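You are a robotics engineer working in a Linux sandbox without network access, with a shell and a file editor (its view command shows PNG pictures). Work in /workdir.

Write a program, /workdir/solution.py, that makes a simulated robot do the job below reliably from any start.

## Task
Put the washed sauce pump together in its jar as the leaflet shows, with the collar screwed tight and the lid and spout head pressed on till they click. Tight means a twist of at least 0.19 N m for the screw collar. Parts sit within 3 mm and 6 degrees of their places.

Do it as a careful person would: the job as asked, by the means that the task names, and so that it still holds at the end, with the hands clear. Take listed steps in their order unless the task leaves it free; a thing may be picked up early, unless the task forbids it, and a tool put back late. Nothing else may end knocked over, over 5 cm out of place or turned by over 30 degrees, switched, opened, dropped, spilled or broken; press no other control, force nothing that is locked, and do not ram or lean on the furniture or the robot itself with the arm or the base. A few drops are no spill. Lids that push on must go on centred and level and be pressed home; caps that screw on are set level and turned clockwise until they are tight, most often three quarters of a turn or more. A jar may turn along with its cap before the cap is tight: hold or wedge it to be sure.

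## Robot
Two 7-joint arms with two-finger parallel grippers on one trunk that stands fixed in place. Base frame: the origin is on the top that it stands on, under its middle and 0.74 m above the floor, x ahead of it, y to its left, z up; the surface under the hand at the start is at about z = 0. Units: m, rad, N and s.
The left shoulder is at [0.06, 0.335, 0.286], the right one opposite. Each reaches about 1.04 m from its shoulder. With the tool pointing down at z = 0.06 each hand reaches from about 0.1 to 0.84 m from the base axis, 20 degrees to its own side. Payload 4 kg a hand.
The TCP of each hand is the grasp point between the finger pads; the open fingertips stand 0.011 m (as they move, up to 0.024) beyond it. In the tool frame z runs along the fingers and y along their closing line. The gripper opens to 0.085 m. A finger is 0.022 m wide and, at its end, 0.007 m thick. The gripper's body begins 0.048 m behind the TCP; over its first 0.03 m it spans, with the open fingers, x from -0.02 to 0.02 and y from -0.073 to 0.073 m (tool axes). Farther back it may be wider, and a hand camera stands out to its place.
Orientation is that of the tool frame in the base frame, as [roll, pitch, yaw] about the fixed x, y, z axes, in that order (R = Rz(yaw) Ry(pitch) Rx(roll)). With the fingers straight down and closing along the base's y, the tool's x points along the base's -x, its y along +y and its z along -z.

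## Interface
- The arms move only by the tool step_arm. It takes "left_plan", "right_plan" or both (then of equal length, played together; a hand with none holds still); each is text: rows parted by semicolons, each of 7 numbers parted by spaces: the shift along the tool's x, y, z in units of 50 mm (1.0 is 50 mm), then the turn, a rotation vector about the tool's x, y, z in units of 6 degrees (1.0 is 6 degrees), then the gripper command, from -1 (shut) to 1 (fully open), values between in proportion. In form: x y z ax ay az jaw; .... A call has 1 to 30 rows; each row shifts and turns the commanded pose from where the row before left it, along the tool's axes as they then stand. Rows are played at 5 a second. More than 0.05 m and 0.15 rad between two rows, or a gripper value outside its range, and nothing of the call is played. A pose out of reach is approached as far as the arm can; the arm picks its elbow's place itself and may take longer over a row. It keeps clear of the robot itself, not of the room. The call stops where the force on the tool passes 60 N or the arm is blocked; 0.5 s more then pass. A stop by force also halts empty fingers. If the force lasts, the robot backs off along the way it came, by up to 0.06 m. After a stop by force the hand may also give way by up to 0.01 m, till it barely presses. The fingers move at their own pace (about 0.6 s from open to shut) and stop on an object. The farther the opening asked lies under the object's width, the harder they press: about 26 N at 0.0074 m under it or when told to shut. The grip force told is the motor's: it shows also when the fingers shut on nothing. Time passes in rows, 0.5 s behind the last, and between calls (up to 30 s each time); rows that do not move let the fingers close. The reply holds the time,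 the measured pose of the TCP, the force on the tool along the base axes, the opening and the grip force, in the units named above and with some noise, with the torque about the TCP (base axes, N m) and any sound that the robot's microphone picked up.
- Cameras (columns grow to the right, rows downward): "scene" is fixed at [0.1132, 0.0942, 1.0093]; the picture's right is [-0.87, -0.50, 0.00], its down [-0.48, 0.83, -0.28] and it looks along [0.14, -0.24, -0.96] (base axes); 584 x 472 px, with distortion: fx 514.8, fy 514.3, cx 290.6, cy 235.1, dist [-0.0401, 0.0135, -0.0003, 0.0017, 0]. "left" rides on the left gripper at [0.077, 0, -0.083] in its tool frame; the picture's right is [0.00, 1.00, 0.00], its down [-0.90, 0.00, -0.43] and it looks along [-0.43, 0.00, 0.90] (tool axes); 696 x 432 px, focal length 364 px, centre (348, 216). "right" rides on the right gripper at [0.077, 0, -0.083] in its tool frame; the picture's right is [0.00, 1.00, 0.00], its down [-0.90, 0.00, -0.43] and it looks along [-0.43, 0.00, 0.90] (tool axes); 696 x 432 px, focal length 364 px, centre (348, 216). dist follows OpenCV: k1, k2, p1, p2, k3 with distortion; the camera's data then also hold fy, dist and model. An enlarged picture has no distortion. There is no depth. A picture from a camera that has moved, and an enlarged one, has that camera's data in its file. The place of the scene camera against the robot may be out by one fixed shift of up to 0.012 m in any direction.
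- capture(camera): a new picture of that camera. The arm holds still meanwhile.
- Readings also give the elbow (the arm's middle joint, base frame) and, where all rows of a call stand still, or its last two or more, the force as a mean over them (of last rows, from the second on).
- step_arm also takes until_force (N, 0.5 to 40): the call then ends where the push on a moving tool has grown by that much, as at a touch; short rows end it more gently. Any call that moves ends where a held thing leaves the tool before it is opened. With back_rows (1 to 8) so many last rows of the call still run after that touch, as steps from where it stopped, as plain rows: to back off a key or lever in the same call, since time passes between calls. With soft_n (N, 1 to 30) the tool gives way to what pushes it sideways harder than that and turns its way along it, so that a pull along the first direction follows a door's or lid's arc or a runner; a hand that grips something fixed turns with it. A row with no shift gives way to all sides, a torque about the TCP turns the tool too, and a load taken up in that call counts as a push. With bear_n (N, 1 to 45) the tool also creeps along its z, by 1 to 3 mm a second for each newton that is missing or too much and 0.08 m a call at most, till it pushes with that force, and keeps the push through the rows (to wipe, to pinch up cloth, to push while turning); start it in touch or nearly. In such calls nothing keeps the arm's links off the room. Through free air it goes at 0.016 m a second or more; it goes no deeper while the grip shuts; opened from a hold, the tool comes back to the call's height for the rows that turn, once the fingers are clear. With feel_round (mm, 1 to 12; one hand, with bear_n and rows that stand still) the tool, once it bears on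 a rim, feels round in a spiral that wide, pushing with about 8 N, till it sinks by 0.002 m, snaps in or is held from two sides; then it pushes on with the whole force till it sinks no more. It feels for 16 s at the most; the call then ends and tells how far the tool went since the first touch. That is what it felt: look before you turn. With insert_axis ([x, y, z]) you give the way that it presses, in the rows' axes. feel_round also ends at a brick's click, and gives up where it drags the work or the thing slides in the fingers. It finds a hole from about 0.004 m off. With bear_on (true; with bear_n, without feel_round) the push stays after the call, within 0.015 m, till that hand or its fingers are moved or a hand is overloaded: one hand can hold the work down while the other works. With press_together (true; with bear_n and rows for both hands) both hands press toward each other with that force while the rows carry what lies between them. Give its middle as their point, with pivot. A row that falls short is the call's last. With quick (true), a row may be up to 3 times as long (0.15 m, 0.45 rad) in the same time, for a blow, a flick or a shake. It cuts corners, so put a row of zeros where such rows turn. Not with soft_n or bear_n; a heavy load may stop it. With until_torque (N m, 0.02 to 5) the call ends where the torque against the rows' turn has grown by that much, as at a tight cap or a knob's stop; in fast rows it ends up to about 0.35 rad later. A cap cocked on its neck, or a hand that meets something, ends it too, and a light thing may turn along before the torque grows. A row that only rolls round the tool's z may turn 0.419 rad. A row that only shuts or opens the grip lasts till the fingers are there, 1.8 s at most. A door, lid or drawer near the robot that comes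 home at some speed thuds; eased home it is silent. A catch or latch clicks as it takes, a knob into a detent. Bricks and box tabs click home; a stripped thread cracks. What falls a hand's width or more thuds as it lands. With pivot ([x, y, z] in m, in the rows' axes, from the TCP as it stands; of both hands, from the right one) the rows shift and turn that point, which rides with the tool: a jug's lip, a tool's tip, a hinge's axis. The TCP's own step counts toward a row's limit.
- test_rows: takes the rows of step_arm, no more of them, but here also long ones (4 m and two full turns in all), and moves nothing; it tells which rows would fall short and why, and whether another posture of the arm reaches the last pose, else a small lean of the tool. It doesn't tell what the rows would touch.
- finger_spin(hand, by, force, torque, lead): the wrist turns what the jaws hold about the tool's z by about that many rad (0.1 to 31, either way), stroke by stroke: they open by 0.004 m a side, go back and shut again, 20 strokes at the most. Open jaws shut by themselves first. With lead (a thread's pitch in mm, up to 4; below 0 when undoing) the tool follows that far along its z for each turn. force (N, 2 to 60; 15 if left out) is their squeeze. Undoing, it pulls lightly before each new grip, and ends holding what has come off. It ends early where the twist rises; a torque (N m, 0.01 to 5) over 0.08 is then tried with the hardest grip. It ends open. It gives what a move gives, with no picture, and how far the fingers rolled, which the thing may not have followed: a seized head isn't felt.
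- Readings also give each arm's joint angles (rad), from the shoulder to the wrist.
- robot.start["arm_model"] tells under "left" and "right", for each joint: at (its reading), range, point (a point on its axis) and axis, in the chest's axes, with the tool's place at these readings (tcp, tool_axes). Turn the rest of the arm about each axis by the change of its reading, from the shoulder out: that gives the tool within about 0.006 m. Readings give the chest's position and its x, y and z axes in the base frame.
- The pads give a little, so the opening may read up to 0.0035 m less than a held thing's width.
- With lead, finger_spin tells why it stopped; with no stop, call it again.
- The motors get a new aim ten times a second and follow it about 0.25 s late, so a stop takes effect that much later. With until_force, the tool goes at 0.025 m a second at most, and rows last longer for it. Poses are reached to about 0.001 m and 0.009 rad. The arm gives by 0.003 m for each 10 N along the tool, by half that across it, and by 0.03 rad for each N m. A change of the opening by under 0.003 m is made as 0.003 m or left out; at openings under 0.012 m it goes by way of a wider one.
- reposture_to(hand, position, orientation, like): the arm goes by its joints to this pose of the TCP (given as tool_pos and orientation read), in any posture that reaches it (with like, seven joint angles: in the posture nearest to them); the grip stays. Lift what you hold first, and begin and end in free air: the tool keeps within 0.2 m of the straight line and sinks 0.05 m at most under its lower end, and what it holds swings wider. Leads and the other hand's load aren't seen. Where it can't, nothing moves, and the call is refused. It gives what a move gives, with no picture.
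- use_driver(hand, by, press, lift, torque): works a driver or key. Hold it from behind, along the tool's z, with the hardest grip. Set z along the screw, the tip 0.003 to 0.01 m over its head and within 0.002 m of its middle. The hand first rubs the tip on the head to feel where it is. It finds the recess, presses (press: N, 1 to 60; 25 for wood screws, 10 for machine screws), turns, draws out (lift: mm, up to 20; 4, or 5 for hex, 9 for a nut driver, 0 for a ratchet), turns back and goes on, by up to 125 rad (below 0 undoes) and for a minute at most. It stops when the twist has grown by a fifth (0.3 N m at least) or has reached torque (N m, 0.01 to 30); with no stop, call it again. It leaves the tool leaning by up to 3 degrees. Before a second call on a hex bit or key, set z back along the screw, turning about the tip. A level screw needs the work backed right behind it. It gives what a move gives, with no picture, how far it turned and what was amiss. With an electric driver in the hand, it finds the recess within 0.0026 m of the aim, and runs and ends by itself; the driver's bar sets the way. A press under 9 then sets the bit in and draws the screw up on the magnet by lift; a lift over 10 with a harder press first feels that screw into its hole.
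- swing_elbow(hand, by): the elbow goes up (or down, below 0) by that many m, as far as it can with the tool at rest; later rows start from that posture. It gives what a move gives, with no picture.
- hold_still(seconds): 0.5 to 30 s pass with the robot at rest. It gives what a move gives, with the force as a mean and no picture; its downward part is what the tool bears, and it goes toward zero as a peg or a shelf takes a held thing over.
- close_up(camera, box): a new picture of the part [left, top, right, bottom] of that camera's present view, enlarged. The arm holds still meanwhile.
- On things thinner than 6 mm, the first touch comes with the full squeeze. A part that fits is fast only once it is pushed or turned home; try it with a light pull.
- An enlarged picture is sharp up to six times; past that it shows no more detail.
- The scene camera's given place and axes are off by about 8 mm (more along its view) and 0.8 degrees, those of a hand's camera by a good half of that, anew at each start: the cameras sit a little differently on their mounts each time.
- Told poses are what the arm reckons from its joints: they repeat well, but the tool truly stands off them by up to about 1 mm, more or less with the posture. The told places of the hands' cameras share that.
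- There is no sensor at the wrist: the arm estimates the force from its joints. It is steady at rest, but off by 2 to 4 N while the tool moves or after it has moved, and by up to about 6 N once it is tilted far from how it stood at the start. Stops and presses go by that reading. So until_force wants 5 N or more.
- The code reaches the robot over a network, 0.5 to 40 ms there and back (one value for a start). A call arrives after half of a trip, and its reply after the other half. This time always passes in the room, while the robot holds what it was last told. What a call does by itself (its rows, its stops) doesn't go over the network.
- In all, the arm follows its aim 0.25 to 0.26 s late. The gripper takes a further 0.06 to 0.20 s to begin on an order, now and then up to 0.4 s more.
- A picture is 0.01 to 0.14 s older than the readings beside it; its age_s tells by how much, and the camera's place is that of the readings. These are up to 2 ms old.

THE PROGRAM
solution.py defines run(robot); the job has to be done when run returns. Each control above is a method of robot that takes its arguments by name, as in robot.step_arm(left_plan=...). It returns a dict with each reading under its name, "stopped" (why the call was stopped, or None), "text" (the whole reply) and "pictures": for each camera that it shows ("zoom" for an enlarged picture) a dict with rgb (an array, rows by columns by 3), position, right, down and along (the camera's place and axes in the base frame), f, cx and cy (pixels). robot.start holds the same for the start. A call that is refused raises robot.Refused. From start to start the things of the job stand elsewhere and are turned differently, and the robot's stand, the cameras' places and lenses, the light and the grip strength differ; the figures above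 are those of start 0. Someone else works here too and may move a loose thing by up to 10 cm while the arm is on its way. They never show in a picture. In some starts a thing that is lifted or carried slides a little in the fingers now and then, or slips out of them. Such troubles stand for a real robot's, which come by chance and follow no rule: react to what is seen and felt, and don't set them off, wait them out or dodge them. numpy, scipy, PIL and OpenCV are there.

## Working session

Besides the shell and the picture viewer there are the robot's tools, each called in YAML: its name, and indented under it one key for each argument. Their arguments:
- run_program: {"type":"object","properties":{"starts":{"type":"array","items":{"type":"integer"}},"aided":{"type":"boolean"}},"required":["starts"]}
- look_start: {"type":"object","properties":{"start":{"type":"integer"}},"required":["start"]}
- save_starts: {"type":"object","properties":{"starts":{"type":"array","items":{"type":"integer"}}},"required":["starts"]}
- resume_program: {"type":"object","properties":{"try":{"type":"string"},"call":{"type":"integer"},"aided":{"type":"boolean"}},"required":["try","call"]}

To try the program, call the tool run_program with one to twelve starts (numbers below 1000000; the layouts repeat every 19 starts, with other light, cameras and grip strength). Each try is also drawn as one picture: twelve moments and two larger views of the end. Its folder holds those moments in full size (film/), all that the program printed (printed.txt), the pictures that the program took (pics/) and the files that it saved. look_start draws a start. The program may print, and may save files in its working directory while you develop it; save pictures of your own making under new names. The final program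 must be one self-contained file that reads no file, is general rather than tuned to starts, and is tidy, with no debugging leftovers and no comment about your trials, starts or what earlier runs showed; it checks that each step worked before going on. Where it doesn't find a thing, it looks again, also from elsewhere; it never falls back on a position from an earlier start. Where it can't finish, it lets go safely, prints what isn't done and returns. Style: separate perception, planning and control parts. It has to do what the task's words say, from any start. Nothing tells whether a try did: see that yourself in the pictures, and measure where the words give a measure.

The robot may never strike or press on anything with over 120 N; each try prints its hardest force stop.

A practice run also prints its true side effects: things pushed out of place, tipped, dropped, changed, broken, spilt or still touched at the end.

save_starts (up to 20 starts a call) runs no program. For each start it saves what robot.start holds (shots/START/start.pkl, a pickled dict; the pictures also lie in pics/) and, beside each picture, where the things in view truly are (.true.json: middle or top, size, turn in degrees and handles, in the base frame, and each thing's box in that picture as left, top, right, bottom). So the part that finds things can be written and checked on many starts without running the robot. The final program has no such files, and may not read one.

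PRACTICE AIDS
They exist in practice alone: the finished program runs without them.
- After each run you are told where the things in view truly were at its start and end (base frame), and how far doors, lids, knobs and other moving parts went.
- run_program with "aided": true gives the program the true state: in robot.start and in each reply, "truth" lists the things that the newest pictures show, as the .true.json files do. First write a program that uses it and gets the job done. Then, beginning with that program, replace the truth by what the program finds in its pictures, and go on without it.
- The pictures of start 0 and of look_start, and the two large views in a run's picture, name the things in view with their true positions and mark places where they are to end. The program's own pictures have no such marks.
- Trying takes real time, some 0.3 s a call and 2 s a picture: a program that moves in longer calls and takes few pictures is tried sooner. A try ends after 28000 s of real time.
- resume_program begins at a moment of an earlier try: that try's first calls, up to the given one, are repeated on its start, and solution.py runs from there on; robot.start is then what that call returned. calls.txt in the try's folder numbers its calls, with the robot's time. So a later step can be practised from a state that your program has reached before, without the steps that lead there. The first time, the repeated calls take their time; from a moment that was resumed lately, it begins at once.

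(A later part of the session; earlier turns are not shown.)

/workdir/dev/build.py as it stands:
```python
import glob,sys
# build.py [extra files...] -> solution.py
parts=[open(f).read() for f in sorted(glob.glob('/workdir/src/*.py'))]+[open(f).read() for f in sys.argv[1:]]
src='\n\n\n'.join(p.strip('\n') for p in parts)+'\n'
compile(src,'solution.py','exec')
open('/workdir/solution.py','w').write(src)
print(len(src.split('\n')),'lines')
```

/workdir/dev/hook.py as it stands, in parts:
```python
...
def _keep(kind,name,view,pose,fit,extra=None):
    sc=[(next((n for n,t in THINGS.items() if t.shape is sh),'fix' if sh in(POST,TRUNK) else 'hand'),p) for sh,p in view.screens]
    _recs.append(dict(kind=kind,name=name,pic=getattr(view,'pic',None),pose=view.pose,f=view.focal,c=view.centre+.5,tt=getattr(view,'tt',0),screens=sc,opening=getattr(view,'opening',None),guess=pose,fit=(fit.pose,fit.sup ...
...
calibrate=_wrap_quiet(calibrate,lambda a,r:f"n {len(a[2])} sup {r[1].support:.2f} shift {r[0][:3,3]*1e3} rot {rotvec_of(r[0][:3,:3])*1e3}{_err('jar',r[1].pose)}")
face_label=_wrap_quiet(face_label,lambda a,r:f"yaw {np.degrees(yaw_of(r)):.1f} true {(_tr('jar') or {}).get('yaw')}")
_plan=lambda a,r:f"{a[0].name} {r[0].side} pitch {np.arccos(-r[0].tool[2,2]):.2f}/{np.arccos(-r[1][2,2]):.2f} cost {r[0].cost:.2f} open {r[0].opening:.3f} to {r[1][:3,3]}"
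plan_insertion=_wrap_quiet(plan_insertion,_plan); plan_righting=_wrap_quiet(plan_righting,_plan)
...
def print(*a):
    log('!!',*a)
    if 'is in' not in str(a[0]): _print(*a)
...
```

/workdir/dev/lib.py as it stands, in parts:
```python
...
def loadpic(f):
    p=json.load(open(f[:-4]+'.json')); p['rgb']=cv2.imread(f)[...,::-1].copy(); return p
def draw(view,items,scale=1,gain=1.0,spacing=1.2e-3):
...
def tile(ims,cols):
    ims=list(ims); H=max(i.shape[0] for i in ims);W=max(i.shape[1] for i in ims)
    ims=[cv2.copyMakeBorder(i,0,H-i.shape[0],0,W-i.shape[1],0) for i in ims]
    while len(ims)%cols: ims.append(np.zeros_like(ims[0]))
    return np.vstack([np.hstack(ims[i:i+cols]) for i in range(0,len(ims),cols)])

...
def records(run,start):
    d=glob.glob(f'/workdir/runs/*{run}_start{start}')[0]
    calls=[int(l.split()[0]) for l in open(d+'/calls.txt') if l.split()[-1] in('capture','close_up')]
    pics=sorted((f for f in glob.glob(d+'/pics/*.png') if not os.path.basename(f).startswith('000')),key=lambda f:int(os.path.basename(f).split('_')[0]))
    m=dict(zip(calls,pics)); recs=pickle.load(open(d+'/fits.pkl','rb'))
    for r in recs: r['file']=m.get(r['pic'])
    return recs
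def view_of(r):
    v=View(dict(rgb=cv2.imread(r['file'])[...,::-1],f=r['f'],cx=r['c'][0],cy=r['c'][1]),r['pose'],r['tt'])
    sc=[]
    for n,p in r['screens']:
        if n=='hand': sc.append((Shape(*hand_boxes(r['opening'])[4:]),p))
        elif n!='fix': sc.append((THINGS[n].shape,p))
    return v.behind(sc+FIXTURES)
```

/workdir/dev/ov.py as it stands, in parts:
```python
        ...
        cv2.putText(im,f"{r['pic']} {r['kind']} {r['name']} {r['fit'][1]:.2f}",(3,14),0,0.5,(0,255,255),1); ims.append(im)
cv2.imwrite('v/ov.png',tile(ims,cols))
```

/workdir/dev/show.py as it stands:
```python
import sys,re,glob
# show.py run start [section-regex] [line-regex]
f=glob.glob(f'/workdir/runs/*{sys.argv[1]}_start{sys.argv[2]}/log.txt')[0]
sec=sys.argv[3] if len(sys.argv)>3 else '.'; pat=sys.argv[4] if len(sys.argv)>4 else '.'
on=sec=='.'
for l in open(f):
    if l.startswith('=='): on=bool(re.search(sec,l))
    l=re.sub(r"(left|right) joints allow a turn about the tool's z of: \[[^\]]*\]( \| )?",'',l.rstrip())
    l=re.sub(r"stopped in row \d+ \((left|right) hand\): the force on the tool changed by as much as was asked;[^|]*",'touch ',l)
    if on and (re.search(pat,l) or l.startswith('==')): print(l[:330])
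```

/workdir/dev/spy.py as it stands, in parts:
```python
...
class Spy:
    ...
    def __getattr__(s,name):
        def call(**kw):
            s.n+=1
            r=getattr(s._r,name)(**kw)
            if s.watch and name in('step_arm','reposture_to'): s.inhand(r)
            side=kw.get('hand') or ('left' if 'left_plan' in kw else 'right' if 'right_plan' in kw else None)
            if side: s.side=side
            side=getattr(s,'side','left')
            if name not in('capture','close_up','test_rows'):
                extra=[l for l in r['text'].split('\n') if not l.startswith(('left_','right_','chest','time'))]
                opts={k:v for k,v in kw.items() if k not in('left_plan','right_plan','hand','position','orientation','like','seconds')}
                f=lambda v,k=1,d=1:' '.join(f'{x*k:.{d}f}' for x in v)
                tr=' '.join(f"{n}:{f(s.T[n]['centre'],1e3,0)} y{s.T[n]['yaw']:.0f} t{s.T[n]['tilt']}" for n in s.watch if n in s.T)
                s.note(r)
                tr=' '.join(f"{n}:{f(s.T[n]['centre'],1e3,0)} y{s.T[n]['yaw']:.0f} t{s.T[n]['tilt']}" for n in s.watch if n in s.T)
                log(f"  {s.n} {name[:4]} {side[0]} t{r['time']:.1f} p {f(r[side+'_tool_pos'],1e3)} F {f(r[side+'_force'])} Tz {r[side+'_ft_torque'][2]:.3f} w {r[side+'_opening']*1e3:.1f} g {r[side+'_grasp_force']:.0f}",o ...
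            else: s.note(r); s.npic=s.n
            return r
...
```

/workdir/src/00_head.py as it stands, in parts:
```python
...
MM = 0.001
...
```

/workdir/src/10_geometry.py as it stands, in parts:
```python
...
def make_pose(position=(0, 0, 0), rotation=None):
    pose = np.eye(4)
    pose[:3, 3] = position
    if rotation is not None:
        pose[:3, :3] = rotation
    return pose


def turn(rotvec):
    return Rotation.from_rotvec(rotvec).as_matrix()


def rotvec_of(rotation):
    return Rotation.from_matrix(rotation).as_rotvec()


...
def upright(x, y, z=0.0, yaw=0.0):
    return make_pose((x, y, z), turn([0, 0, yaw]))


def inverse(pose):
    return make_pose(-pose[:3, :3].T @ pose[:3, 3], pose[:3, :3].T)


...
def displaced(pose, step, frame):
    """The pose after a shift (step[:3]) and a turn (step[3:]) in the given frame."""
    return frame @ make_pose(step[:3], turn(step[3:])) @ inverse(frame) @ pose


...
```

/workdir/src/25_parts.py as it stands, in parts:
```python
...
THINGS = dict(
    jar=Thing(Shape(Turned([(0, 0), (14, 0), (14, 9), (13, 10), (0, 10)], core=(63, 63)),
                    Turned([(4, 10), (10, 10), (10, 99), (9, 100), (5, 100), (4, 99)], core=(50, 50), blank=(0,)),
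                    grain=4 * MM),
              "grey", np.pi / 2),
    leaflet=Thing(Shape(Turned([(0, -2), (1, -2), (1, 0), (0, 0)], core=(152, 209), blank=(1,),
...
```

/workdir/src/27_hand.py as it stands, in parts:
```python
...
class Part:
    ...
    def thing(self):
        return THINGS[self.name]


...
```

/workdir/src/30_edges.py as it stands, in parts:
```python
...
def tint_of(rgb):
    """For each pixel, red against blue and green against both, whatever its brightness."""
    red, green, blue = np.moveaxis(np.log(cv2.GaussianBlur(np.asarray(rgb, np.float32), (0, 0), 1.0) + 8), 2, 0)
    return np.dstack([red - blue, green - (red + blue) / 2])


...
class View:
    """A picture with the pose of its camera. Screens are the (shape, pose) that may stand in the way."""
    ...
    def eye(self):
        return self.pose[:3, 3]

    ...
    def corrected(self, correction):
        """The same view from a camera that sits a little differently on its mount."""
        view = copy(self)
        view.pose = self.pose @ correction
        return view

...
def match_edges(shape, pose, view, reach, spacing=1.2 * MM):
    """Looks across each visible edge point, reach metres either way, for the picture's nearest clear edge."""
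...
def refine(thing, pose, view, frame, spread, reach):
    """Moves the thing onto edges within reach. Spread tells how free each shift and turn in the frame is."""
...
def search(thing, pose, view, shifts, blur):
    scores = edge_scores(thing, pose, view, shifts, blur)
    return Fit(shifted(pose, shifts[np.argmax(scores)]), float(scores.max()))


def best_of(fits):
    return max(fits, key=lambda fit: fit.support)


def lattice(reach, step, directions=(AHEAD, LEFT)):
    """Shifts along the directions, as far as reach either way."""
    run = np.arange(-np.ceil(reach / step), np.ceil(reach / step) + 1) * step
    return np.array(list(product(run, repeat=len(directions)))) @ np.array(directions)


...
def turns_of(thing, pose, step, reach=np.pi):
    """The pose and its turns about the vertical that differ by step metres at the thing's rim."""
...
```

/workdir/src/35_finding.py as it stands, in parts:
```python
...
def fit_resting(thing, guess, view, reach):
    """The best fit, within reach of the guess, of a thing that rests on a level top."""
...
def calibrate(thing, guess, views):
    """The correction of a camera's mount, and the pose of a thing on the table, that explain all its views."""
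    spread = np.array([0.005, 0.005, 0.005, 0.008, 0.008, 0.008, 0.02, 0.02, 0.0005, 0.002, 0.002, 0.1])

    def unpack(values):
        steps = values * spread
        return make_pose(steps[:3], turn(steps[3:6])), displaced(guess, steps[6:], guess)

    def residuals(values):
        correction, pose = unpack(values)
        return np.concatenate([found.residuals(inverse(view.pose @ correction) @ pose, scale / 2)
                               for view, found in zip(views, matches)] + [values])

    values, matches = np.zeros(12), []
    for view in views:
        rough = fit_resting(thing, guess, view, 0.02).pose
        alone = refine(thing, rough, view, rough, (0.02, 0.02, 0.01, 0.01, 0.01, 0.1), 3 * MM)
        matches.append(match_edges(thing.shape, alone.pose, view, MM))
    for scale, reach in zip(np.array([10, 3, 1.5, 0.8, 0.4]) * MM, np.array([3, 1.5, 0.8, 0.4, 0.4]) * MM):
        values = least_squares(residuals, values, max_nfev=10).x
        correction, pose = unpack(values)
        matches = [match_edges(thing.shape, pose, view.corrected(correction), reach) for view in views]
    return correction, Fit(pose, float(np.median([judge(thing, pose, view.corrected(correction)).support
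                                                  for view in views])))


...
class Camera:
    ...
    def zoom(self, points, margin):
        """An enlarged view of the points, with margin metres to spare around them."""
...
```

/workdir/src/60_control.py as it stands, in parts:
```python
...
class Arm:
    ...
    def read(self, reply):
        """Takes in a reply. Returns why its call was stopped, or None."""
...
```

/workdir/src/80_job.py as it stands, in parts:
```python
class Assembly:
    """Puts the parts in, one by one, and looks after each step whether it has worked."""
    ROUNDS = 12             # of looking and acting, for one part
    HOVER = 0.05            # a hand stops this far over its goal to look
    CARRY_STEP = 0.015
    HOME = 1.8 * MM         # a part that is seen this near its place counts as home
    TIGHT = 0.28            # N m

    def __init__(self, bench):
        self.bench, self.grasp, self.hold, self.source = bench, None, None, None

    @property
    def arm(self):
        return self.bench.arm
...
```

View /workdir/v/m.png

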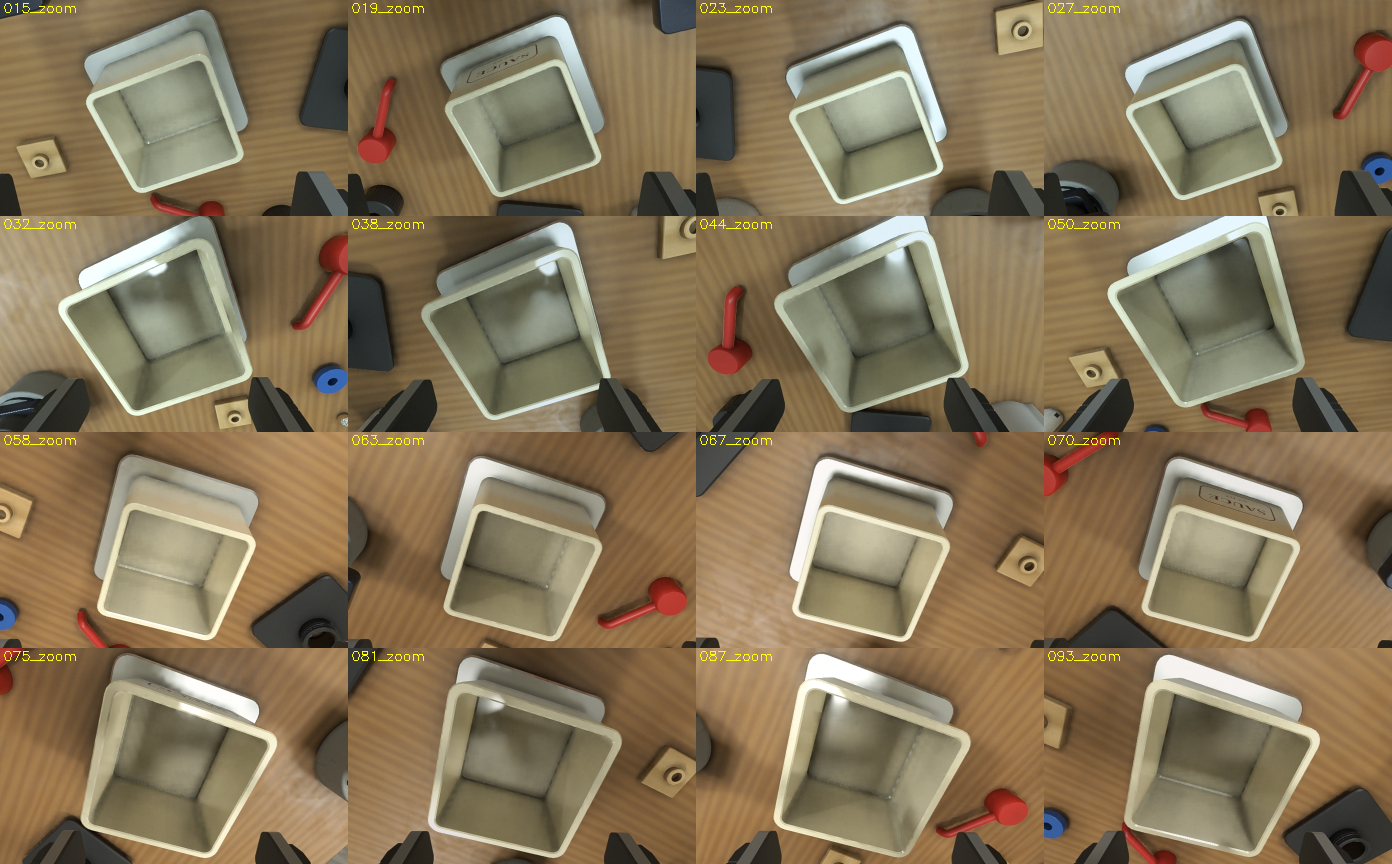

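```bash
cd /workdir && export OMP_NUM_THREADS=1 && cat > dev/t17.py <<'E'
exec(open('/workdir/dev/lib.py').read())
def cam(p): return make_pose(p['position'],Rotation.from_matrix(np.column_stack([p[a] for a in('right','down','along')])).as_matrix())
fs=sorted(glob.glob('runs/016_start30/pics/*zoom.png'))[9:17]
w=loadpic('runs/016_start30/pics/059_right.png'); tt=np.median(tint_of(w['rgb']).reshape(-1,2),axis=0)
views=[View(p,cam(p),tt) for p in map(loadpic,fs)]
guess=upright(0.2053,0.0946,0.0007,np.radians(9.6)); thing=THINGS['jar']
ims=[]
for v in views:
    rough=fit_resting(thing,guess,v,0.02); alone=refine(thing,rough.pose,v,rough.pose,(0.02,0.02,0.01,0.01,0.01,0.1),3*MM)
    e=inverse(v.pose)@alone.pose@inverse(guess)@v.pose
    print(f'{rough.support:.2f} {alone.support:.2f}',(alone.pose[:3,3]-guess[:3,3])*1e3,np.degrees(rotvec_of(alone.pose[:3,:3]@guess[:3,:3].T)))
    ims.append(cv2.resize(draw(v,[(thing.shape,alone.pose)],1,spacing=3e-3),None,fx=.5,fy=.5,interpolation=cv2.INTER_AREA))
c,f=calibrate(thing,guess,views); print(c[:3,3]*1e3,rotvec_of(c[:3,:3])*1e3,f.support)
for v in views: ims.append(cv2.resize(draw(v.corrected(c),[(thing.shape,f.pose)],1,spacing=3e-3),None,fx=.5,fy=.5,interpolation=cv2.INTER_AREA))
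cv2.imwrite('v/m.png',tile(ims,4))
E
python3 dev/t17.py
```

```text
0.58 0.59 [4.0648 1.7695 0.255 ] [-0.1351 -0.2136 -0.9715]
0.63 0.63 [ 1.0067 -6.7387  0.2887] [-0.3665  0.1215 -0.8743]
0.63 0.64 [-8.5082 -3.1825  0.8451] [-0.0042  0.5294 -0.8874]
0.65 0.63 [-5.0115  5.9768  0.6473] [ 0.3531  0.1997 -0.9205]
0.46 0.45 [-12.3017  -2.1467   0.294 ] [ 0.0661 -0.0471 -0.8621]
0.28 0.35 [  0.7099 -11.8515  -1.5217] [ 0.4849 -0.3085 -1.0299]
0.31 0.34 [15.0976  1.5177  0.7472] [-0.0868 -0.1195 -0.9036]
0.40 0.43 [-3.0319 10.4561 -0.9091] [-0.362   0.1157 -0.9077]
[-10.4126  -0.9725   6.6175] [ 16.7444  23.3195 -37.3851] 0.5652308201516383
```

View /workdir/v/m.png

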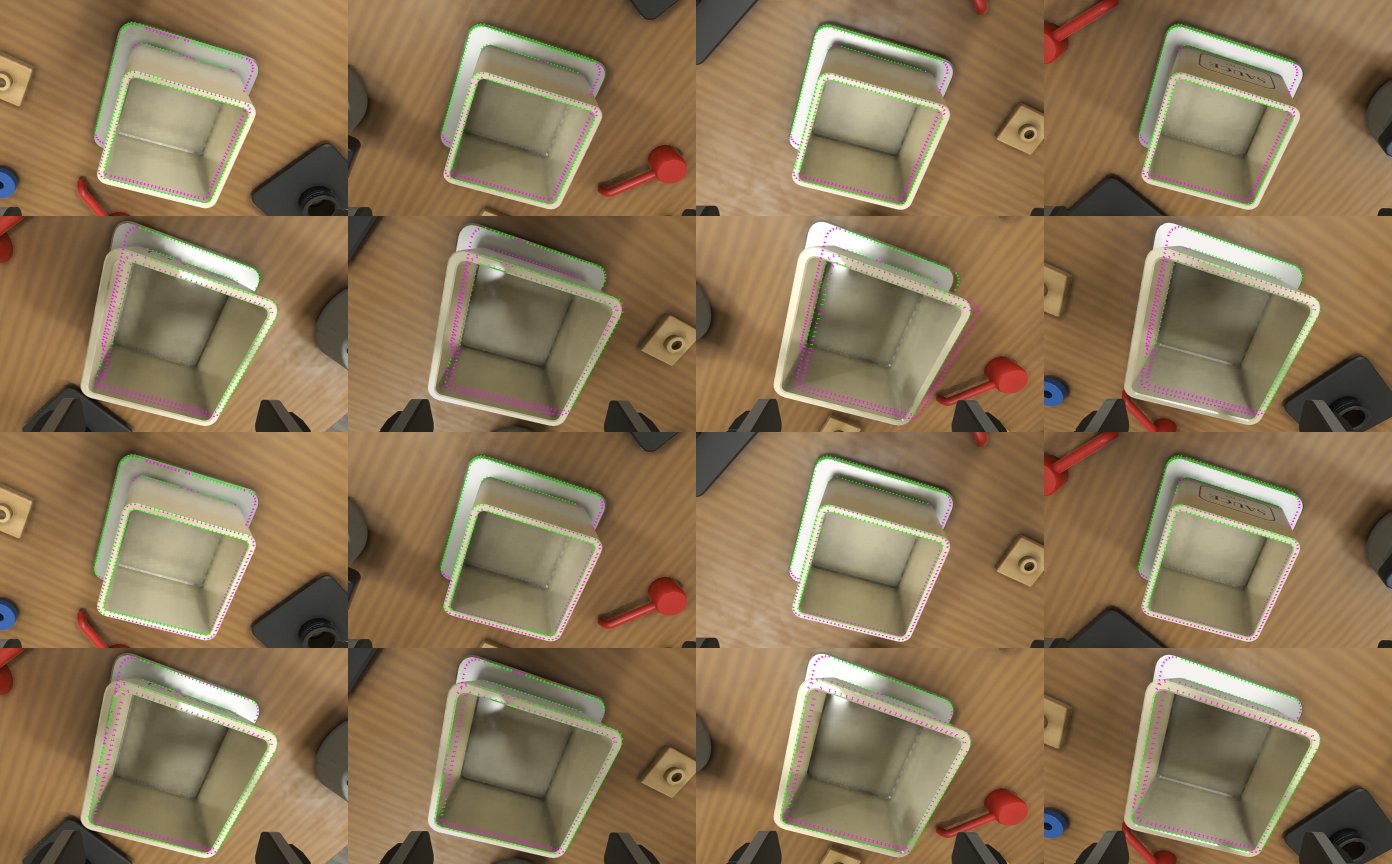

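```bash
cd /workdir && export OMP_NUM_THREADS=1 && python3 - <<'E'
s=open('src/35_finding.py').read()
old=s[s.index('    values, matches = np.zeros(12), []'):s.index('    for scale, reach in zip(')]
new='''    values, matches, shifts = np.zeros(12), [], lattice(0.024, 3 * MM, np.eye(3))
    for view in views:
        rough = best_of(search(thing, pose, view, shifts, 2.5 * MM) for pose in turns_of(thing, guess, 5 * MM, 0.05))
        alone = refine(thing, rough.pose, view, rough.pose, (0.02, 0.02, 0.02, 0.015, 0.015, 0.1), 4 * MM)
        matches.append(match_edges(thing.shape, alone.pose, view, MM))
'''
s=s.replace(old,new)
open('src/35_finding.py','w').write(s)
E
cat > dev/t17.py <<'E'
exec(open('/workdir/dev/lib.py').read())
def cam(p): return make_pose(p['position'],Rotation.from_matrix(np.column_stack([p[a] for a in('right','down','along')])).as_matrix())
thing=THINGS['jar']; rng=np.random.default_rng(1)
for start,sl,guess in ((30,slice(9,17),upright(0.2053,0.0946,0.0007,np.radians(9.6))),(30,slice(1,9),upright(0.2053,0.0946,0.0007,np.radians(9.6))),(31,slice(1,9),upright(0.457,0.086,0,np.radians(-3))),(31,slice(9,15),upright(0.457,0.086,0,np.radians(-3)))):
    fs=sorted(glob.glob(f'runs/016_start{start}/pics/*zoom.png'))[sl]
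    w=loadpic(fs[0]); tt=np.median(tint_of(w['rgb']).reshape(-1,2),axis=0)
    views=[View(p,cam(p),tt) for p in map(loadpic,fs)]
    t=time.process_time(); c,f=calibrate(thing,guess,views); print(start,c[:3,3]*1e3,rotvec_of(c[:3,:3])*1e3,f'{f.support:.2f}',f.pose[:3,3],f'cpu {time.process_time()-t:.1f}')
    for k in range(4):
        e=make_pose(rng.normal(0,0.009,3),turn(rng.normal(0,0.014,3))); g=displaced(guess,[*rng.normal(0,0.006,2),0,0,0,rng.normal(0,0.02)],guess)
        c2,f2=calibrate(thing,g,[v.corrected(c@e) for v in views]); d=e@c2
        print('    ',np.round(e[:3,3]*1e3),np.round(rotvec_of(e[:3,:3])*1e3),'->',np.round(d[:3,3]*1e3,1),np.round(rotvec_of(d[:3,:3])*1e3,1),f'{f2.support:.2f}')
E
python3 dev/t17.py
```

```text
30 [-2.8886 -4.4734 12.9002] [ 9.2522  2.8239 -6.6595] 0.76 [0.2038 0.0939 0.0008] cpu 4.0
     [3. 7. 3.] [-18.  13.   6.] -> [-0.  -0.2  0.1] [-0.9 -0.  -0.1] 0.77
     [3. 0. 5.] [-10.  -2.  -7.] -> [ 0.1 -0.3  0.1] [-0.9 -0.3 -2.6] 0.77
     [-7. -2.  0.] [-4. 18. 14.] -> [-0.2  0.2  0.2] [1.2 1.  3.3] 0.77
     [-4.  2.  2.] [ 30. -16.  -5.] -> [-0.1  0.3  0.2] [ 1.7  0.3 -1.2] 0.77
30 [6.7813 3.0643 6.2886] [ 0.0312  3.5497 -0.4929] 0.77 [0.2064 0.0951 0.0008] cpu 3.9
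     [ -5. -15.   2.] [  2. -17. -10.] -> [ 0.1 -0.1  0.1] [-0.1 -0.4 -1.4] 0.76
     [ 1.  0. -5.] [ 8. 12.  4.] -> [-0.1  0.   0. ] [-0.   0.2  1.7] 0.77
     [  8. -10.   8.] [ -0. -17.  -4.] -> [ 0.1 -0.1  0.2] [-0.1 -0.4 -1.1] 0.76
     [-10.   2.  -4.] [  3.  11. -23.] -> [ 0. -0. -0.] [ 0.  -0.1 -1.7] 0.76
31 [ 0.9304 -1.781   4.7673] [2.991  3.6408 6.0071] 0.72 [0.4588 0.0864 0.0001] cpu 3.9
     [-7.  7.  2.] [ 13.  -5. -21.] -> [0.1 0.  0.1] [ 0.1 -0.3 -3.7] 0.72
     [  2. -15. -11.] [12. 10. -9.] -> [-0.  0. -0.] [0.3 0.2 0.7] 0.72
     [ 8.  2. -1.] [ -4.  15. -32.] -> [ 0.1 -0.   0. ] [ 0.  -0.8 -7.2] 0.71
     [ 3. -6.  8.] [-2.  9. 17.] -> [-0.2 -0.   0.1] [0.3 0.7 6.6] 0.72
31 [ 1.3359  1.9393 -4.7974] [3.3961 0.755  2.8048] 0.77 [ 0.4564  0.0855 -0.    ] cpu 2.8
     [16. -1. -6.] [ 2. -3. 12.] -> [-0.   0.1 -0.2] [0.2 0.1 3. ] 0.78
     [ 4. -9.  6.] [ 21. -21. -35.] -> [ 0.4  0.  -0. ] [  0.3  -1.5 -10. ] 0.77
     [-11.   5.  -8.] [-7. -5.  7.] -> [-0.1  0.1 -0.2] [0.2 0.2 2.7] 0.78
     [-8. -3. -9.] [  0. -16. -15.] -> [ 0.1  0.1 -0.1] [ 0.2 -0.2 -2.4] 0.77
```

```bash
cd /workdir && grep -n 'heard' runs/016_start30/log.txt | cut -c100-700; python3 dev/show.py 016 30 'barrel' '!!|\*\*|w 0\.0' | cut -c1-160 | head; grep -B3 -A1 'not between' runs/016_start30/log.txt | cut -c1-150
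```

```text
 lid:205 94 109 y99 t0 STOP stopped in row 10 (left hand): the force on the tool changed by as much as was asked; the commanded pose now lies on the row's line, as far along as the tool got left joints allow a turn about the tool's z of: [4.538, -4.014] | heard: snap | stopped in row 10 (left hand): the force on the tool changed by as much as was asked; the commanded pose now lies on the row's line, as far along as the tool got
== barrel real 164 cpu 54
  228 step l t469.4 p 208.4 83.4 159.7 F -3.3 0.3 9.2 Tz -0.170 w 0.0 g 23  barrel:205 94 75 y-141 t0  
  229 hold l t470.4 p 208.4 83.4 159.7 F -3.2 0.3 9.3 Tz -0.170 w 0.0 g 23  barrel:205 94 75 y-141 t0
!! barrel: it is not between the fingers
  594 step l t908.6 p 207.4 92.3 272.6 F 0.3 0.9 0.0 Tz -0.350 w 0.0 g 24  barrel:205 94 75 y-141 t0 STOP stopped in row 9 (left hand): the held thing left the 
!! barrel: stopped in row 9 (left hand): the held thing left the tool; the commanded pose is now the measured one
  630 step l t963.3 p 205.0 92.7 225.0 F 0.7 1.2 -1.6 Tz -0.300 w 0.0 g 25  barrel:205 95 75 y-141 t0 STOP stopped in row 6 (left hand): the held thing left the
!! barrel: stopped in row 6 (left hand): the held thing left the tool; the commanded pose is now the measured one
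!! Stopped: the barrel would not go in. Not put in: barrel, ball, spring, plunger, bush, collar, ring, spout.
  227 step l t466.9 p 208.7 85.3 155.9 F -0.2 0.7 0.0 Tz -0.090 w 62.5 g 0  barrel:205 94 75 y-141 t0  left joints allow a turn about the tool's z of:
  228 step l t469.4 p 208.4 83.4 159.7 F -3.3 0.3 9.2 Tz -0.170 w 0.0 g 23  barrel:205 94 75 y-141 t0  left joints allow a turn about the tool's z of:
  229 hold l t470.4 p 208.4 83.4 159.7 F -3.2 0.3 9.3 Tz -0.170 w 0.0 g 23  barrel:205 94 75 y-141 t0  
!! barrel: it is not between the fingers
  230 step l t472.8 p 208.6 83.5 159.7 F 0.1 0.4 0.1 Tz 0.030 w 62.5 g 0  barrel:205 94 75 y-141 t0  left joints allow a turn about the tool's z of: [
```

```bash
cd /workdir && sed -i 's/HOME = 1.8 \* MM /HOME = 3.5 * MM /' src/80_job.py && python3 - <<'E'
s=open('dev/hook.py').read()
s=s.replace("np.arccos(-r[0].tool[2,2])","np.arccos(min(-r[0].tool[2,2],1))").replace("np.arccos(-r[1][2,2])","np.arccos(min(-r[1][2,2],1))")
s=s.replace("face_label=_wrap_quiet","""_cal=calibrate
def calibrate(thing,guess,views):
    r=_cal(thing,guess,views)
    for v in views: _keep('calib','jar',v.corrected(r[0]),guess,r[1],r[0])
    return r
face_label=_wrap_quiet""")
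open('dev/hook.py','w').write(s)
s=open('dev/spy.py').read()
s=s.replace("""extra=[l for l in r['text'].split('\\n') if not l.startswith(('left_','right_','chest','time'))]""","""extra=[l for l in r['text'].split('\\n') if not l.startswith(('left_','right_','chest','time','left joints','right joints','stopped in'))]""")
s=s.replace("""'STOP '+r['stopped'] if r['stopped'] else ''""","""'STOP '+('touch' if 'changed by as much' in r['stopped'] else r['stopped'][:110]) if r['stopped'] else ''""")
open('dev/spy.py','w').write(s)
E
python3 dev/build.py dev/spy.py dev/hook.py
```

```text
1713 lines
```

run_program:
  starts: [30,31,32]
  aided: true

```text
start 30: the program ran to its end; ended at 1198 s after 580 calls; force stops 0; side effects: none; picture: runs/017_start30/film.png
truly, at the start (base frame, m): sauce jar middle [0.205, 0.094, 0.05], turned 9.0 degrees; pump barrel middle [0.326, -0.196, 0.061], turned -163.0 degrees; valve ball middle [0.425, -0.14, 0.009], turned -142.0 degrees; pump spring middle [0.095, -0.201, 0.029], turned -164.0 degrees; pump plunger middle [0.4, -0.204, 0.048], turned -77.0 degrees; guide bush middle [0.396, -0.052, 0.009], turned -80.0 degrees; portion ring middle [0.467, 0.027, 0.008], turned 123.0 degrees; jar lid middle [0.243, 0.316, 0.017], turned 160.0 degrees; screw collar middle [0.437, 0.205, 0.018], turned 78.0 degrees; spout head middle [0.38, 0.081, 0.016], turned -33.0 degrees; leaflet middle [0.638, 0.055, 0.133], turned -90.0 degrees; ball rest middle [0.259, -0.085, 0.01], turned -90.0 degrees
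truly, at the end (base frame, m): sauce jar middle [0.205, 0.094, 0.05], turned 9.0 degrees; pump barrel middle [0.205, 0.094, 0.075], turned -133.0 degrees; pump spring middle [0.095, -0.201, 0.029], turned -164.0 degrees; pump plunger middle [0.4, -0.204, 0.048], turned -77.0 degrees; guide bush middle [0.396, -0.052, 0.009], turned -80.0 degrees; portion ring middle [0.467, 0.027, 0.008], turned 123.0 degrees; jar lid middle [0.205, 0.094, 0.109], turned 99.0 degrees; screw collar middle [0.437, 0.205, 0.018], turned 78.0 degrees; spout head middle [0.38, 0.081, 0.016], turned -33.0 degrees
ball: it is no longer where it was seen
ball: neither hand can take it where it lies
ball: neither hand can take it where it lies
ball: neither hand can take it where it lies
ball: neither hand can take it where it lies
ball: it is no longer where it was seen
ball: it is no longer where it was seen
ball: it is no longer where it was seen
ball: neither hand can take it where it lies
ball: neither hand can take it where it lies
ball: neither hand can take it where it lies
Stopped: the ball would not go in. Not put in: ball, spring, plunger, bush, collar, ring, spout.

start 31: the program ran to its end; ended at 498 s after 237 calls; force stops 0; side effects: none; picture: runs/017_start31/film.png
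truly, at the start (base frame, m): sauce jar middle [0.457, 0.086, 0.05], turned -3.0 degrees; pump barrel middle [0.385, -0.377, 0.061], turned 55.0 degrees; valve ball middle [0.448, -0.327, 0.009], turned 109.0 degrees; pump spring middle [0.319, 0.141, 0.029], turned -136.0 degrees; pump plunger middle [0.293, -0.173, 0.048], turned 34.0 degrees; guide bush middle [0.383, -0.134, 0.009], turned -9.0 degrees; portion ring middle [0.474, -0.116, 0.008], turned -107.0 degrees; jar lid middle [0.232, 0.274, 0.017], turned -3.0 degrees; screw collar middle [0.307, 0.388, 0.018], turned -167.0 degrees; spout head middle [0.397, 0.241, 0.016], turned -141.0 degrees; ball rest middle [0.309, -0.085, 0.01], turned -90.0 degrees; leaflet middle [0.665, 0.047, 0.133], turned -88.0 degrees
truly, at the end (base frame, m): sauce jar middle [0.457, 0.086, 0.05], turned -3.0 degrees; pump barrel middle [0.457, 0.086, 0.075], turned 117.0 degrees; pump spring middle [0.319, 0.141, 0.029], turned -136.0 degrees; pump plunger middle [0.293, -0.173, 0.048], turned 34.0 degrees; guide bush middle [0.383, -0.134, 0.009], turned -9.0 degrees; portion ring middle [0.474, -0.116, 0.008], turned -107.0 degrees; jar lid middle [0.457, 0.086, 0.109], turned -3.0 degrees; screw collar middle [0.307, 0.388, 0.018], turned -167.0 degrees; spout head middle [0.397, 0.241, 0.016], turned -141.0 degrees
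ball: neither hand can take it where it lies
ball: the arm fell short
Stopped: the arm fell short. Not put in: ball, spring, plunger, bush, collar, ring, spout.

start 32: the program ran to its end; ended at 1336 s after 634 calls; force stops 0; side effects: none; picture: runs/017_start32/film.png
truly, at the start (base frame, m): sauce jar middle [0.421, 0.108, 0.05], turned -24.0 degrees; pump barrel middle [0.545, -0.114, 0.061], turned 156.0 degrees; valve ball middle [0.511, 0.245, 0.009], turned 27.0 degrees; pump spring middle [0.232, 0.082, 0.029], turned 15.0 degrees; pump plunger middle [0.53, -0.181, 0.048], turned -174.0 degrees; guide bush middle [0.202, -0.192, 0.009], turned 73.0 degrees; portion ring middle [0.395, -0.182, 0.008], turned -153.0 degrees; jar lid middle [0.345, 0.299, 0.017], turned -87.0 degrees; screw collar middle [0.211, 0.404, 0.018], turned -10.0 degrees; spout head middle [0.399, 0.436, 0.016], turned -132.0 degrees; ball rest middle [0.309, -0.035, 0.01], turned -90.0 degrees; leaflet middle [0.651, 0.202, 0.133], turned -86.0 degrees
truly, at the end (base frame, m): sauce jar middle [0.421, 0.108, 0.05], turned -24.0 degrees; pump barrel middle [0.421, 0.108, 0.075], turned -167.0 degrees; pump spring middle [0.232, 0.082, 0.029], turned 15.0 degrees; pump plunger middle [0.53, -0.181, 0.048], turned -174.0 degrees; guide bush middle [0.202, -0.192, 0.009], turned 73.0 degrees; portion ring middle [0.395, -0.182, 0.008], turned -153.0 degrees; jar lid middle [0.421, 0.108, 0.109], turned -115.0 degrees; screw collar middle [0.211, 0.404, 0.018], turned -10.0 degrees; spout head middle [0.399, 0.436, 0.016], turned -132.0 degrees
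ball: it is no longer where it was seen
ball: it is no longer where it was seen
ball: it is no longer where it was seen
ball: the ball is nowhere to be seen
ball: neither hand can take it where it lies
ball: it is no longer where it was seen
ball: neither hand can take it where it lies
ball: neither hand can take it where it lies
ball: neither hand can take it where it lies
ball: neither hand can take it where it lies
ball: neither hand can take it where it lies
Stopped: the ball would not go in. Not put in: ball, spring, plunger, bush, collar, ring, spout.
```

```bash
cd /workdir && python3 dev/show.py 017 31 'ball' | grep -v 'F rate' | cut -c1-190 | head -70; python3 dev/show.py 017 30 'ball' 'fit_thr|!!' | cut -c1-150 | head -3; python3 dev/show.py 017 32 'ball' 'fit_thr|!!' | cut -c1-150 | head -3; for s in 30 31 32; do python3 dev/show.py 017 $s survey calibrate; done
```

```text
== ball real 230 cpu 62
  178 step r t401.8 p 457.2 85.2 320.2 F -1.7 0.1 -0.1 Tz -0.070 w 61.5 g 0  ball:448 -327 9 y109 t0
  179 repo r t404.5 p 448.4 -328.0 320.0 F 0.2 -0.5 0.4 Tz 0.090 w 61.5 g 0  ball:448 -327 9 y109 t0
  180 hold r t405.5 p 448.4 -328.0 319.6 F -0.2 -0.4 0.4 Tz 0.080 w 61.5 g 0  ball:448 -327 9 y109 t0
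   F fit_resting ball pic 181 sup 0.89 d 0.1 0.6 -0.0 err -0.3 -0.6 -0.1 tilt 0.0/0 cpu 0.0
   F plan_insertion ball right pitch 0.00/0.00 cost 0.00 open 0.038 to [0.4574 0.0854 0.163 ] cpu 0.5
  183 step r t408.3 p 448.4 -328.0 319.7 F 0.0 -0.5 0.3 Tz 0.080 w 38.4 g 0  ball:448 -327 9 y109 t0
  184 repo r t410.5 p 448.4 -328.0 319.6 F -1.5 -0.9 0.4 Tz -0.010 w 38.4 g 0  ball:448 -327 9 y109 t0
  185 step r t413.0 p 447.3 -327.7 75.6 F -0.5 -0.7 2.2 Tz 0.070 w 38.4 g 0  ball:448 -327 9 y109 t0
  186 hold r t414.0 p 447.5 -327.7 76.0 F -0.6 -0.7 2.1 Tz 0.070 w 38.4 g 0  ball:448 -327 9 y109 t0
   F fit_resting ball pic 187 sup 0.91 d -0.1 0.5 -0.2 err -0.4 -0.1 -0.3 tilt 0.0/0 cpu 0.1
  188 step r t416.8 p 448.0 -327.9 26.8 F 0.0 -2.0 1.4 Tz 0.010 w 38.4 g 0 {'until_force': 10} ball:448 -327 9 y109 t0
  189 hold r t417.8 p 447.7 -327.9 26.5 F -0.2 -2.0 1.1 Tz 0.020 w 38.4 g 0  ball:448 -327 9 y109 t0
   F fit_resting ball pic 190 sup 0.78 d 0.2 -0.1 -0.0 err -0.3 -0.2 -0.3 tilt 0.0/0 cpu 0.1
  191 step r t418.6 p 447.7 -327.9 26.6 F -0.2 -2.2 1.4 Tz 0.030 w 38.4 g 0  ball:448 -327 9 y109 t0
  192 step r t420.6 p 447.7 -327.9 26.5 F -0.3 -2.1 1.2 Tz 0.030 w 18.0 g 34  ball:448 -328 9 y109 t1
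  193 hold r t421.6 p 447.7 -327.9 26.5 F -0.3 -2.1 1.2 Tz 0.020 w 18.0 g 34  ball:448 -328 9 y109 t1
  194 step r t428.2 p 453.4 -77.1 215.4 F -1.4 0.7 1.3 Tz -0.030 w 18.0 g 34  ball:454 -77 198 y132 t1
  195 step r t431.1 p 457.7 85.3 215.3 F -0.3 -2.0 -0.6 Tz -0.020 w 18.0 g 34  ball:458 86 198 y146 t1
  196 hold r t432.2 p 457.7 85.1 215.5 F -0.3 -2.0 -0.5 Tz -0.020 w 18.0 g 34  ball:458 85 198 y146 t1
   F fit_held ball pic 197 sup 0.48 d 0.4 -0.4 0.3 err -0.3 0.2 0.0 tilt 4.4/1 cpu 0.1
   F fit_resting barrel pic 198 sup 0.90 d 0.1 -0.1 0.1 err 1.6 0.4 2.4 tilt 0.5/0 cpu 0.1
  199 step r t433.8 p 459.0 85.6 180.0 F -0.3 0.6 0.8 Tz -0.090 w 18.0 g 34  ball:459 86 163 y146 t1
  200 step r t435.0 p 459.0 85.6 168.7 F 0.3 0.9 0.6 Tz -0.010 w 18.0 g 34 {'until_force': 8} ball:459 86 151 y146 t1
  201 hold r t436.0 p 459.0 85.6 169.0 F 0.3 1.2 0.8 Tz 0.010 w 18.0 g 34  ball:459 86 152 y146 t1
  202 step r t436.7 p 459.0 85.6 168.9 F 0.1 0.9 0.5 Tz 0.010 w 18.0 g 34  ball:459 86 152 y146 t1
  203 hold r t437.7 p 459.0 85.6 168.9 F 0.1 1.0 0.6 Tz -0.010 w 18.0 g 34  ball:459 86 152 y146 t1
  204 step r t438.4 p 457.5 85.2 169.8 F 0.0 -0.3 2.1 Tz 0.000 w 18.0 g 34  ball:458 86 153 y146 t1
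  205 step r t439.4 p 458.0 85.5 164.7 F 0.6 -1.2 0.2 Tz 0.030 w 18.0 g 34 {'until_force': 8} ball:458 86 148 y146 t1
  206 step r t441.1 p 457.9 85.7 165.6 F 0.7 -2.2 0.8 Tz -0.010 w 38.1 g 0  ball:457 86 29 y144 t14  heard: thud
  207 step r t442.2 p 457.9 85.2 206.0 F -1.0 -0.4 0.3 Tz -0.140 w 38.1 g 0  ball:457 86 29 y144 t14
  208 step r t443.5 p 458.2 85.5 319.8 F -0.7 -2.6 -0.7 Tz -0.020 w 38.1 g 0  ball:457 86 29 y144 t14
  209 repo r t445.1 p 391.0 47.0 320.5 F 0.9 -0.9 1.1 Tz 0.020 w 38.1 g 0  ball:457 86 29 y144 t14
  210 step r t446.6 p 391.0 47.0 218.4 F -0.4 -1.0 1.5 Tz 0.070 w 38.1 g 0  ball:457 86 29 y144 t14
  211 hold r t447.6 p 391.0 47.0 218.9 F -0.3 -1.0 1.2 Tz 0.090 w 38.1 g 0  ball:457 86 29 y144 t14
   F fit_threaded ball pic 212 sup 0.00 d -1.0 -1.0 0.0 err -0.6 -1.6 0.0 tilt 0.0/14 cpu 0.0
  213 step r t449.0 p 390.6 46.9 320.5 F -0.6 -1.4 0.5 Tz -0.090 w 38.1 g 0  ball:457 86 29 y144 t14
  214 repo r t452.8 p 329.8 -440.3 379.9 F -0.1 -0.5 2.3 Tz -0.030 w 38.1 g 0  ball:457 86 29 y144 t14
  215 repo l t455.6 p 458.1 86.6 319.7 F -0.2 0.9 0.2 Tz -0.020 w 32.1 g 0  ball:457 86 29 y144 t14
  216 hold l t456.6 p 458.0 86.4 319.7 F -0.2 0.9 0.2 Tz -0.030 w 32.1 g 0  ball:457 86 29 y144 t14
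   F fit_resting ball pic 217 sup 0.26 d 4.6 -3.5 0.0 err 5.3 -3.3 118.0 tilt 0.5/14 cpu 0.1
   F scan ball views 1 0.26 err -133.4 53.8 -20.1 tilt 0.0/14 ; 0.25 err -153.4 -251.7 -20.1 tilt 0.0/14 cpu 0.4
   F scan ball views 1  cpu 0.1
  219 repo l t459.4 p 407.4 92.0 319.9 F 1.8 0.7 0.2 Tz 0.110 w 32.1 g 0  ball:457 86 29 y144 t14
  220 hold l t460.4 p 406.1 92.1 320.0 F 2.0 0.9 0.0 Tz 0.170 w 32.1 g 0  ball:457 86 29 y144 t14
   F fit_resting ball pic 221 sup 0.43 d -3.2 -0.4 -0.0 err -136.6 53.4 -20.1 tilt 0.0/14 cpu 0.1
!! ball: neither hand can take it where it lies
  223 step l t462.6 p 406.1 92.1 320.0 F 2.0 0.9 0.0 Tz 0.170 w 32.1 g 0  ball:457 86 29 y144 t14
  224 repo l t464.3 p 456.9 85.1 319.8 F -0.9 1.6 0.5 Tz 0.060 w 32.1 g 0  ball:457 86 29 y144 t14
  225 hold l t465.3 p 456.9 85.1 320.0 F -0.9 1.7 0.6 Tz 0.060 w 32.1 g 0  ball:457 86 29 y144 t14
   F fit_resting lid pic 226 sup 0.77 d 0.3 0.5 -0.1 err 0.4 0.1 0.0 tilt 0.0/0 dyaw 0.1 cpu 0.3
  227 repo l t474.6 p 236.3 187.5 320.3 F 0.0 1.0 0.4 Tz -0.090 w 32.1 g 0  ball:457 86 29 y144 t14
  228 hold l t475.7 p 236.4 187.5 320.3 F 0.1 1.0 0.4 Tz -0.090 w 32.1 g 0  ball:457 86 29 y144 t14
   F fit_resting ball pic 229 sup 0.50 d 14.1 -11.2 0.1 err -122.4 42.1 -20.0 tilt 0.0/14 cpu 0.1
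   F plan_insertion ball left pitch 0.50/0.50 cost 2.46 open 0.038 to [0.4641 0.0905 0.1653] cpu 0.7
  231 step l t479.0 p 236.4 187.5 320.3 F 0.0 1.1 0.4 Tz -0.090 w 38.1 g 0  ball:457 86 29 y144 t14
  232 repo l t488.1 p 341.3 124.0 320.0 F -0.4 1.1 -0.2 Tz 0.010 w 38.1 g 0  ball:457 86 29 y144 t14
  233 step l t490.4 p 345.5 121.9 91.2 F -5.2 5.1 30.0 Tz 0.170 w 38.1 g 0  ball:457 86 29 y144 t14
!! ball: the arm fell short
  234 step l t492.5 p 363.6 112.0 306.2 F 0.0 2.4 -0.1 Tz 0.110 w 38.1 g 0  ball:457 86 29 y144 t14
!! Stopped: the arm fell short. Not put in: ball, spring, plunger, bush, collar, ring, spout.
  235 step l t493.2 p 363.6 111.8 320.7 F 1.0 1.0 -0.5 Tz -0.010 w 38.1 g 0  ball:457 86 29 y144 t14
  236 repo l t497.1 p 330.0 440.0 379.7 F -0.3 0.6 0.4 Tz -0.010 w 38.1 g 0  ball:457 86 29 y144 t14
  237 repo r t497.9 p 330.1 -440.3 380.0 F -0.3 -1.3 1.8 Tz -0.040 w 38.1 g 0  ball:457 86 29 y144 t14
== ball real 238 cpu 60
   F fit_threaded ball pic 218 sup 0.00 d -1.0 -1.0 0.0 err -0.2 -1.4 0.0 tilt 0.0/14 cpu 0.0
!! ball: it is no longer where it was seen
== ball real 226 cpu 57
   F fit_threaded ball pic 211 sup 0.00 d -1.0 -1.0 0.0 err 0.6 -1.6 0.0 tilt 0.0/108 cpu 0.0
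!! ball: it is no longer where it was seen
== survey
   F calibrate n 8 sup 0.76 shift [6.4213 1.2664 5.7144] rot [-2.3781  2.1639  3.573 ] err 0.3 0.6 0.8 tilt 0.0/0 dyaw 0.4 cpu 4.8
   F calibrate n 8 sup 0.74 shift [-2.1082 -3.5989 13.283 ] rot [ 8.8732  2.9217 -4.3016] err -0.6 0.4 0.8 tilt 0.0/0 dyaw -0.0 cpu 4.8
== survey
   F calibrate n 8 sup 0.74 shift [ 0.9976 -3.0034  4.4418] rot [2.82   3.34   1.9396] err 0.3 0.1 0.3 tilt 0.2/0 dyaw -0.2 cpu 4.4
   F calibrate n 6 sup 0.75 shift [ 1.4508  2.8319 -4.8077] rot [3.6339 1.3453 3.3021] err 0.2 -0.2 0.1 tilt 0.1/0 dyaw -0.3 cpu 3.4
== survey
   F calibrate n 8 sup 0.69 shift [ 3.0894 -3.1067  8.3776] rot [ 1.9703 -1.5367  1.7125] err -0.2 -0.0 -0.0 tilt 0.1/0 dyaw -0.3 cpu 4.7
   F calibrate n 6 sup 0.77 shift [2.8074 0.9588 7.6923] rot [0.7329 2.508  5.5599] err 0.6 -0.1 -0.0 tilt 0.1/0 dyaw -0.0 cpu 3.7
```

```bash
cd /workdir && export OMP_NUM_THREADS=1 && cat > dev/pic.py <<'E'
exec(open('/workdir/dev/lib.py').read())
# pic.py scale cols run:start:pic[:o] ...   (o = overlay)
scale,cols=float(sys.argv[1]),int(sys.argv[2]); ims=[]; cache={}
for a in sys.argv[3:]:
    run,start,pic,*o=a.split(':'); recs=cache.setdefault((run,start),None) or records(run,start); cache[(run,start)]=recs
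    r=[r for r in recs if r['pic']==int(pic)][-1]
    im=draw(view_of(r),[(THINGS[r['name']].shape,r['fit'][0])] if o else [],max(scale,1),spacing=2e-3)
    if scale<1: im=cv2.resize(im,None,fx=scale,fy=scale,interpolation=cv2.INTER_AREA)
    cv2.putText(im,f"{start}:{pic} {r['kind']} {r['name']} {r['fit'][1] if r['fit'] else 0:.2f}",(3,14),0,0.45,(0,255,255),1); ims.append(im)
cv2.imwrite('v/ov.png',tile(ims,cols))
E
python3 dev/pic.py 0.66 3 017:31:212:o 017:30:218 017:32:211 017:31:221:o 017:31:229:o 017:31:197:o
```

```text
(no output)
```

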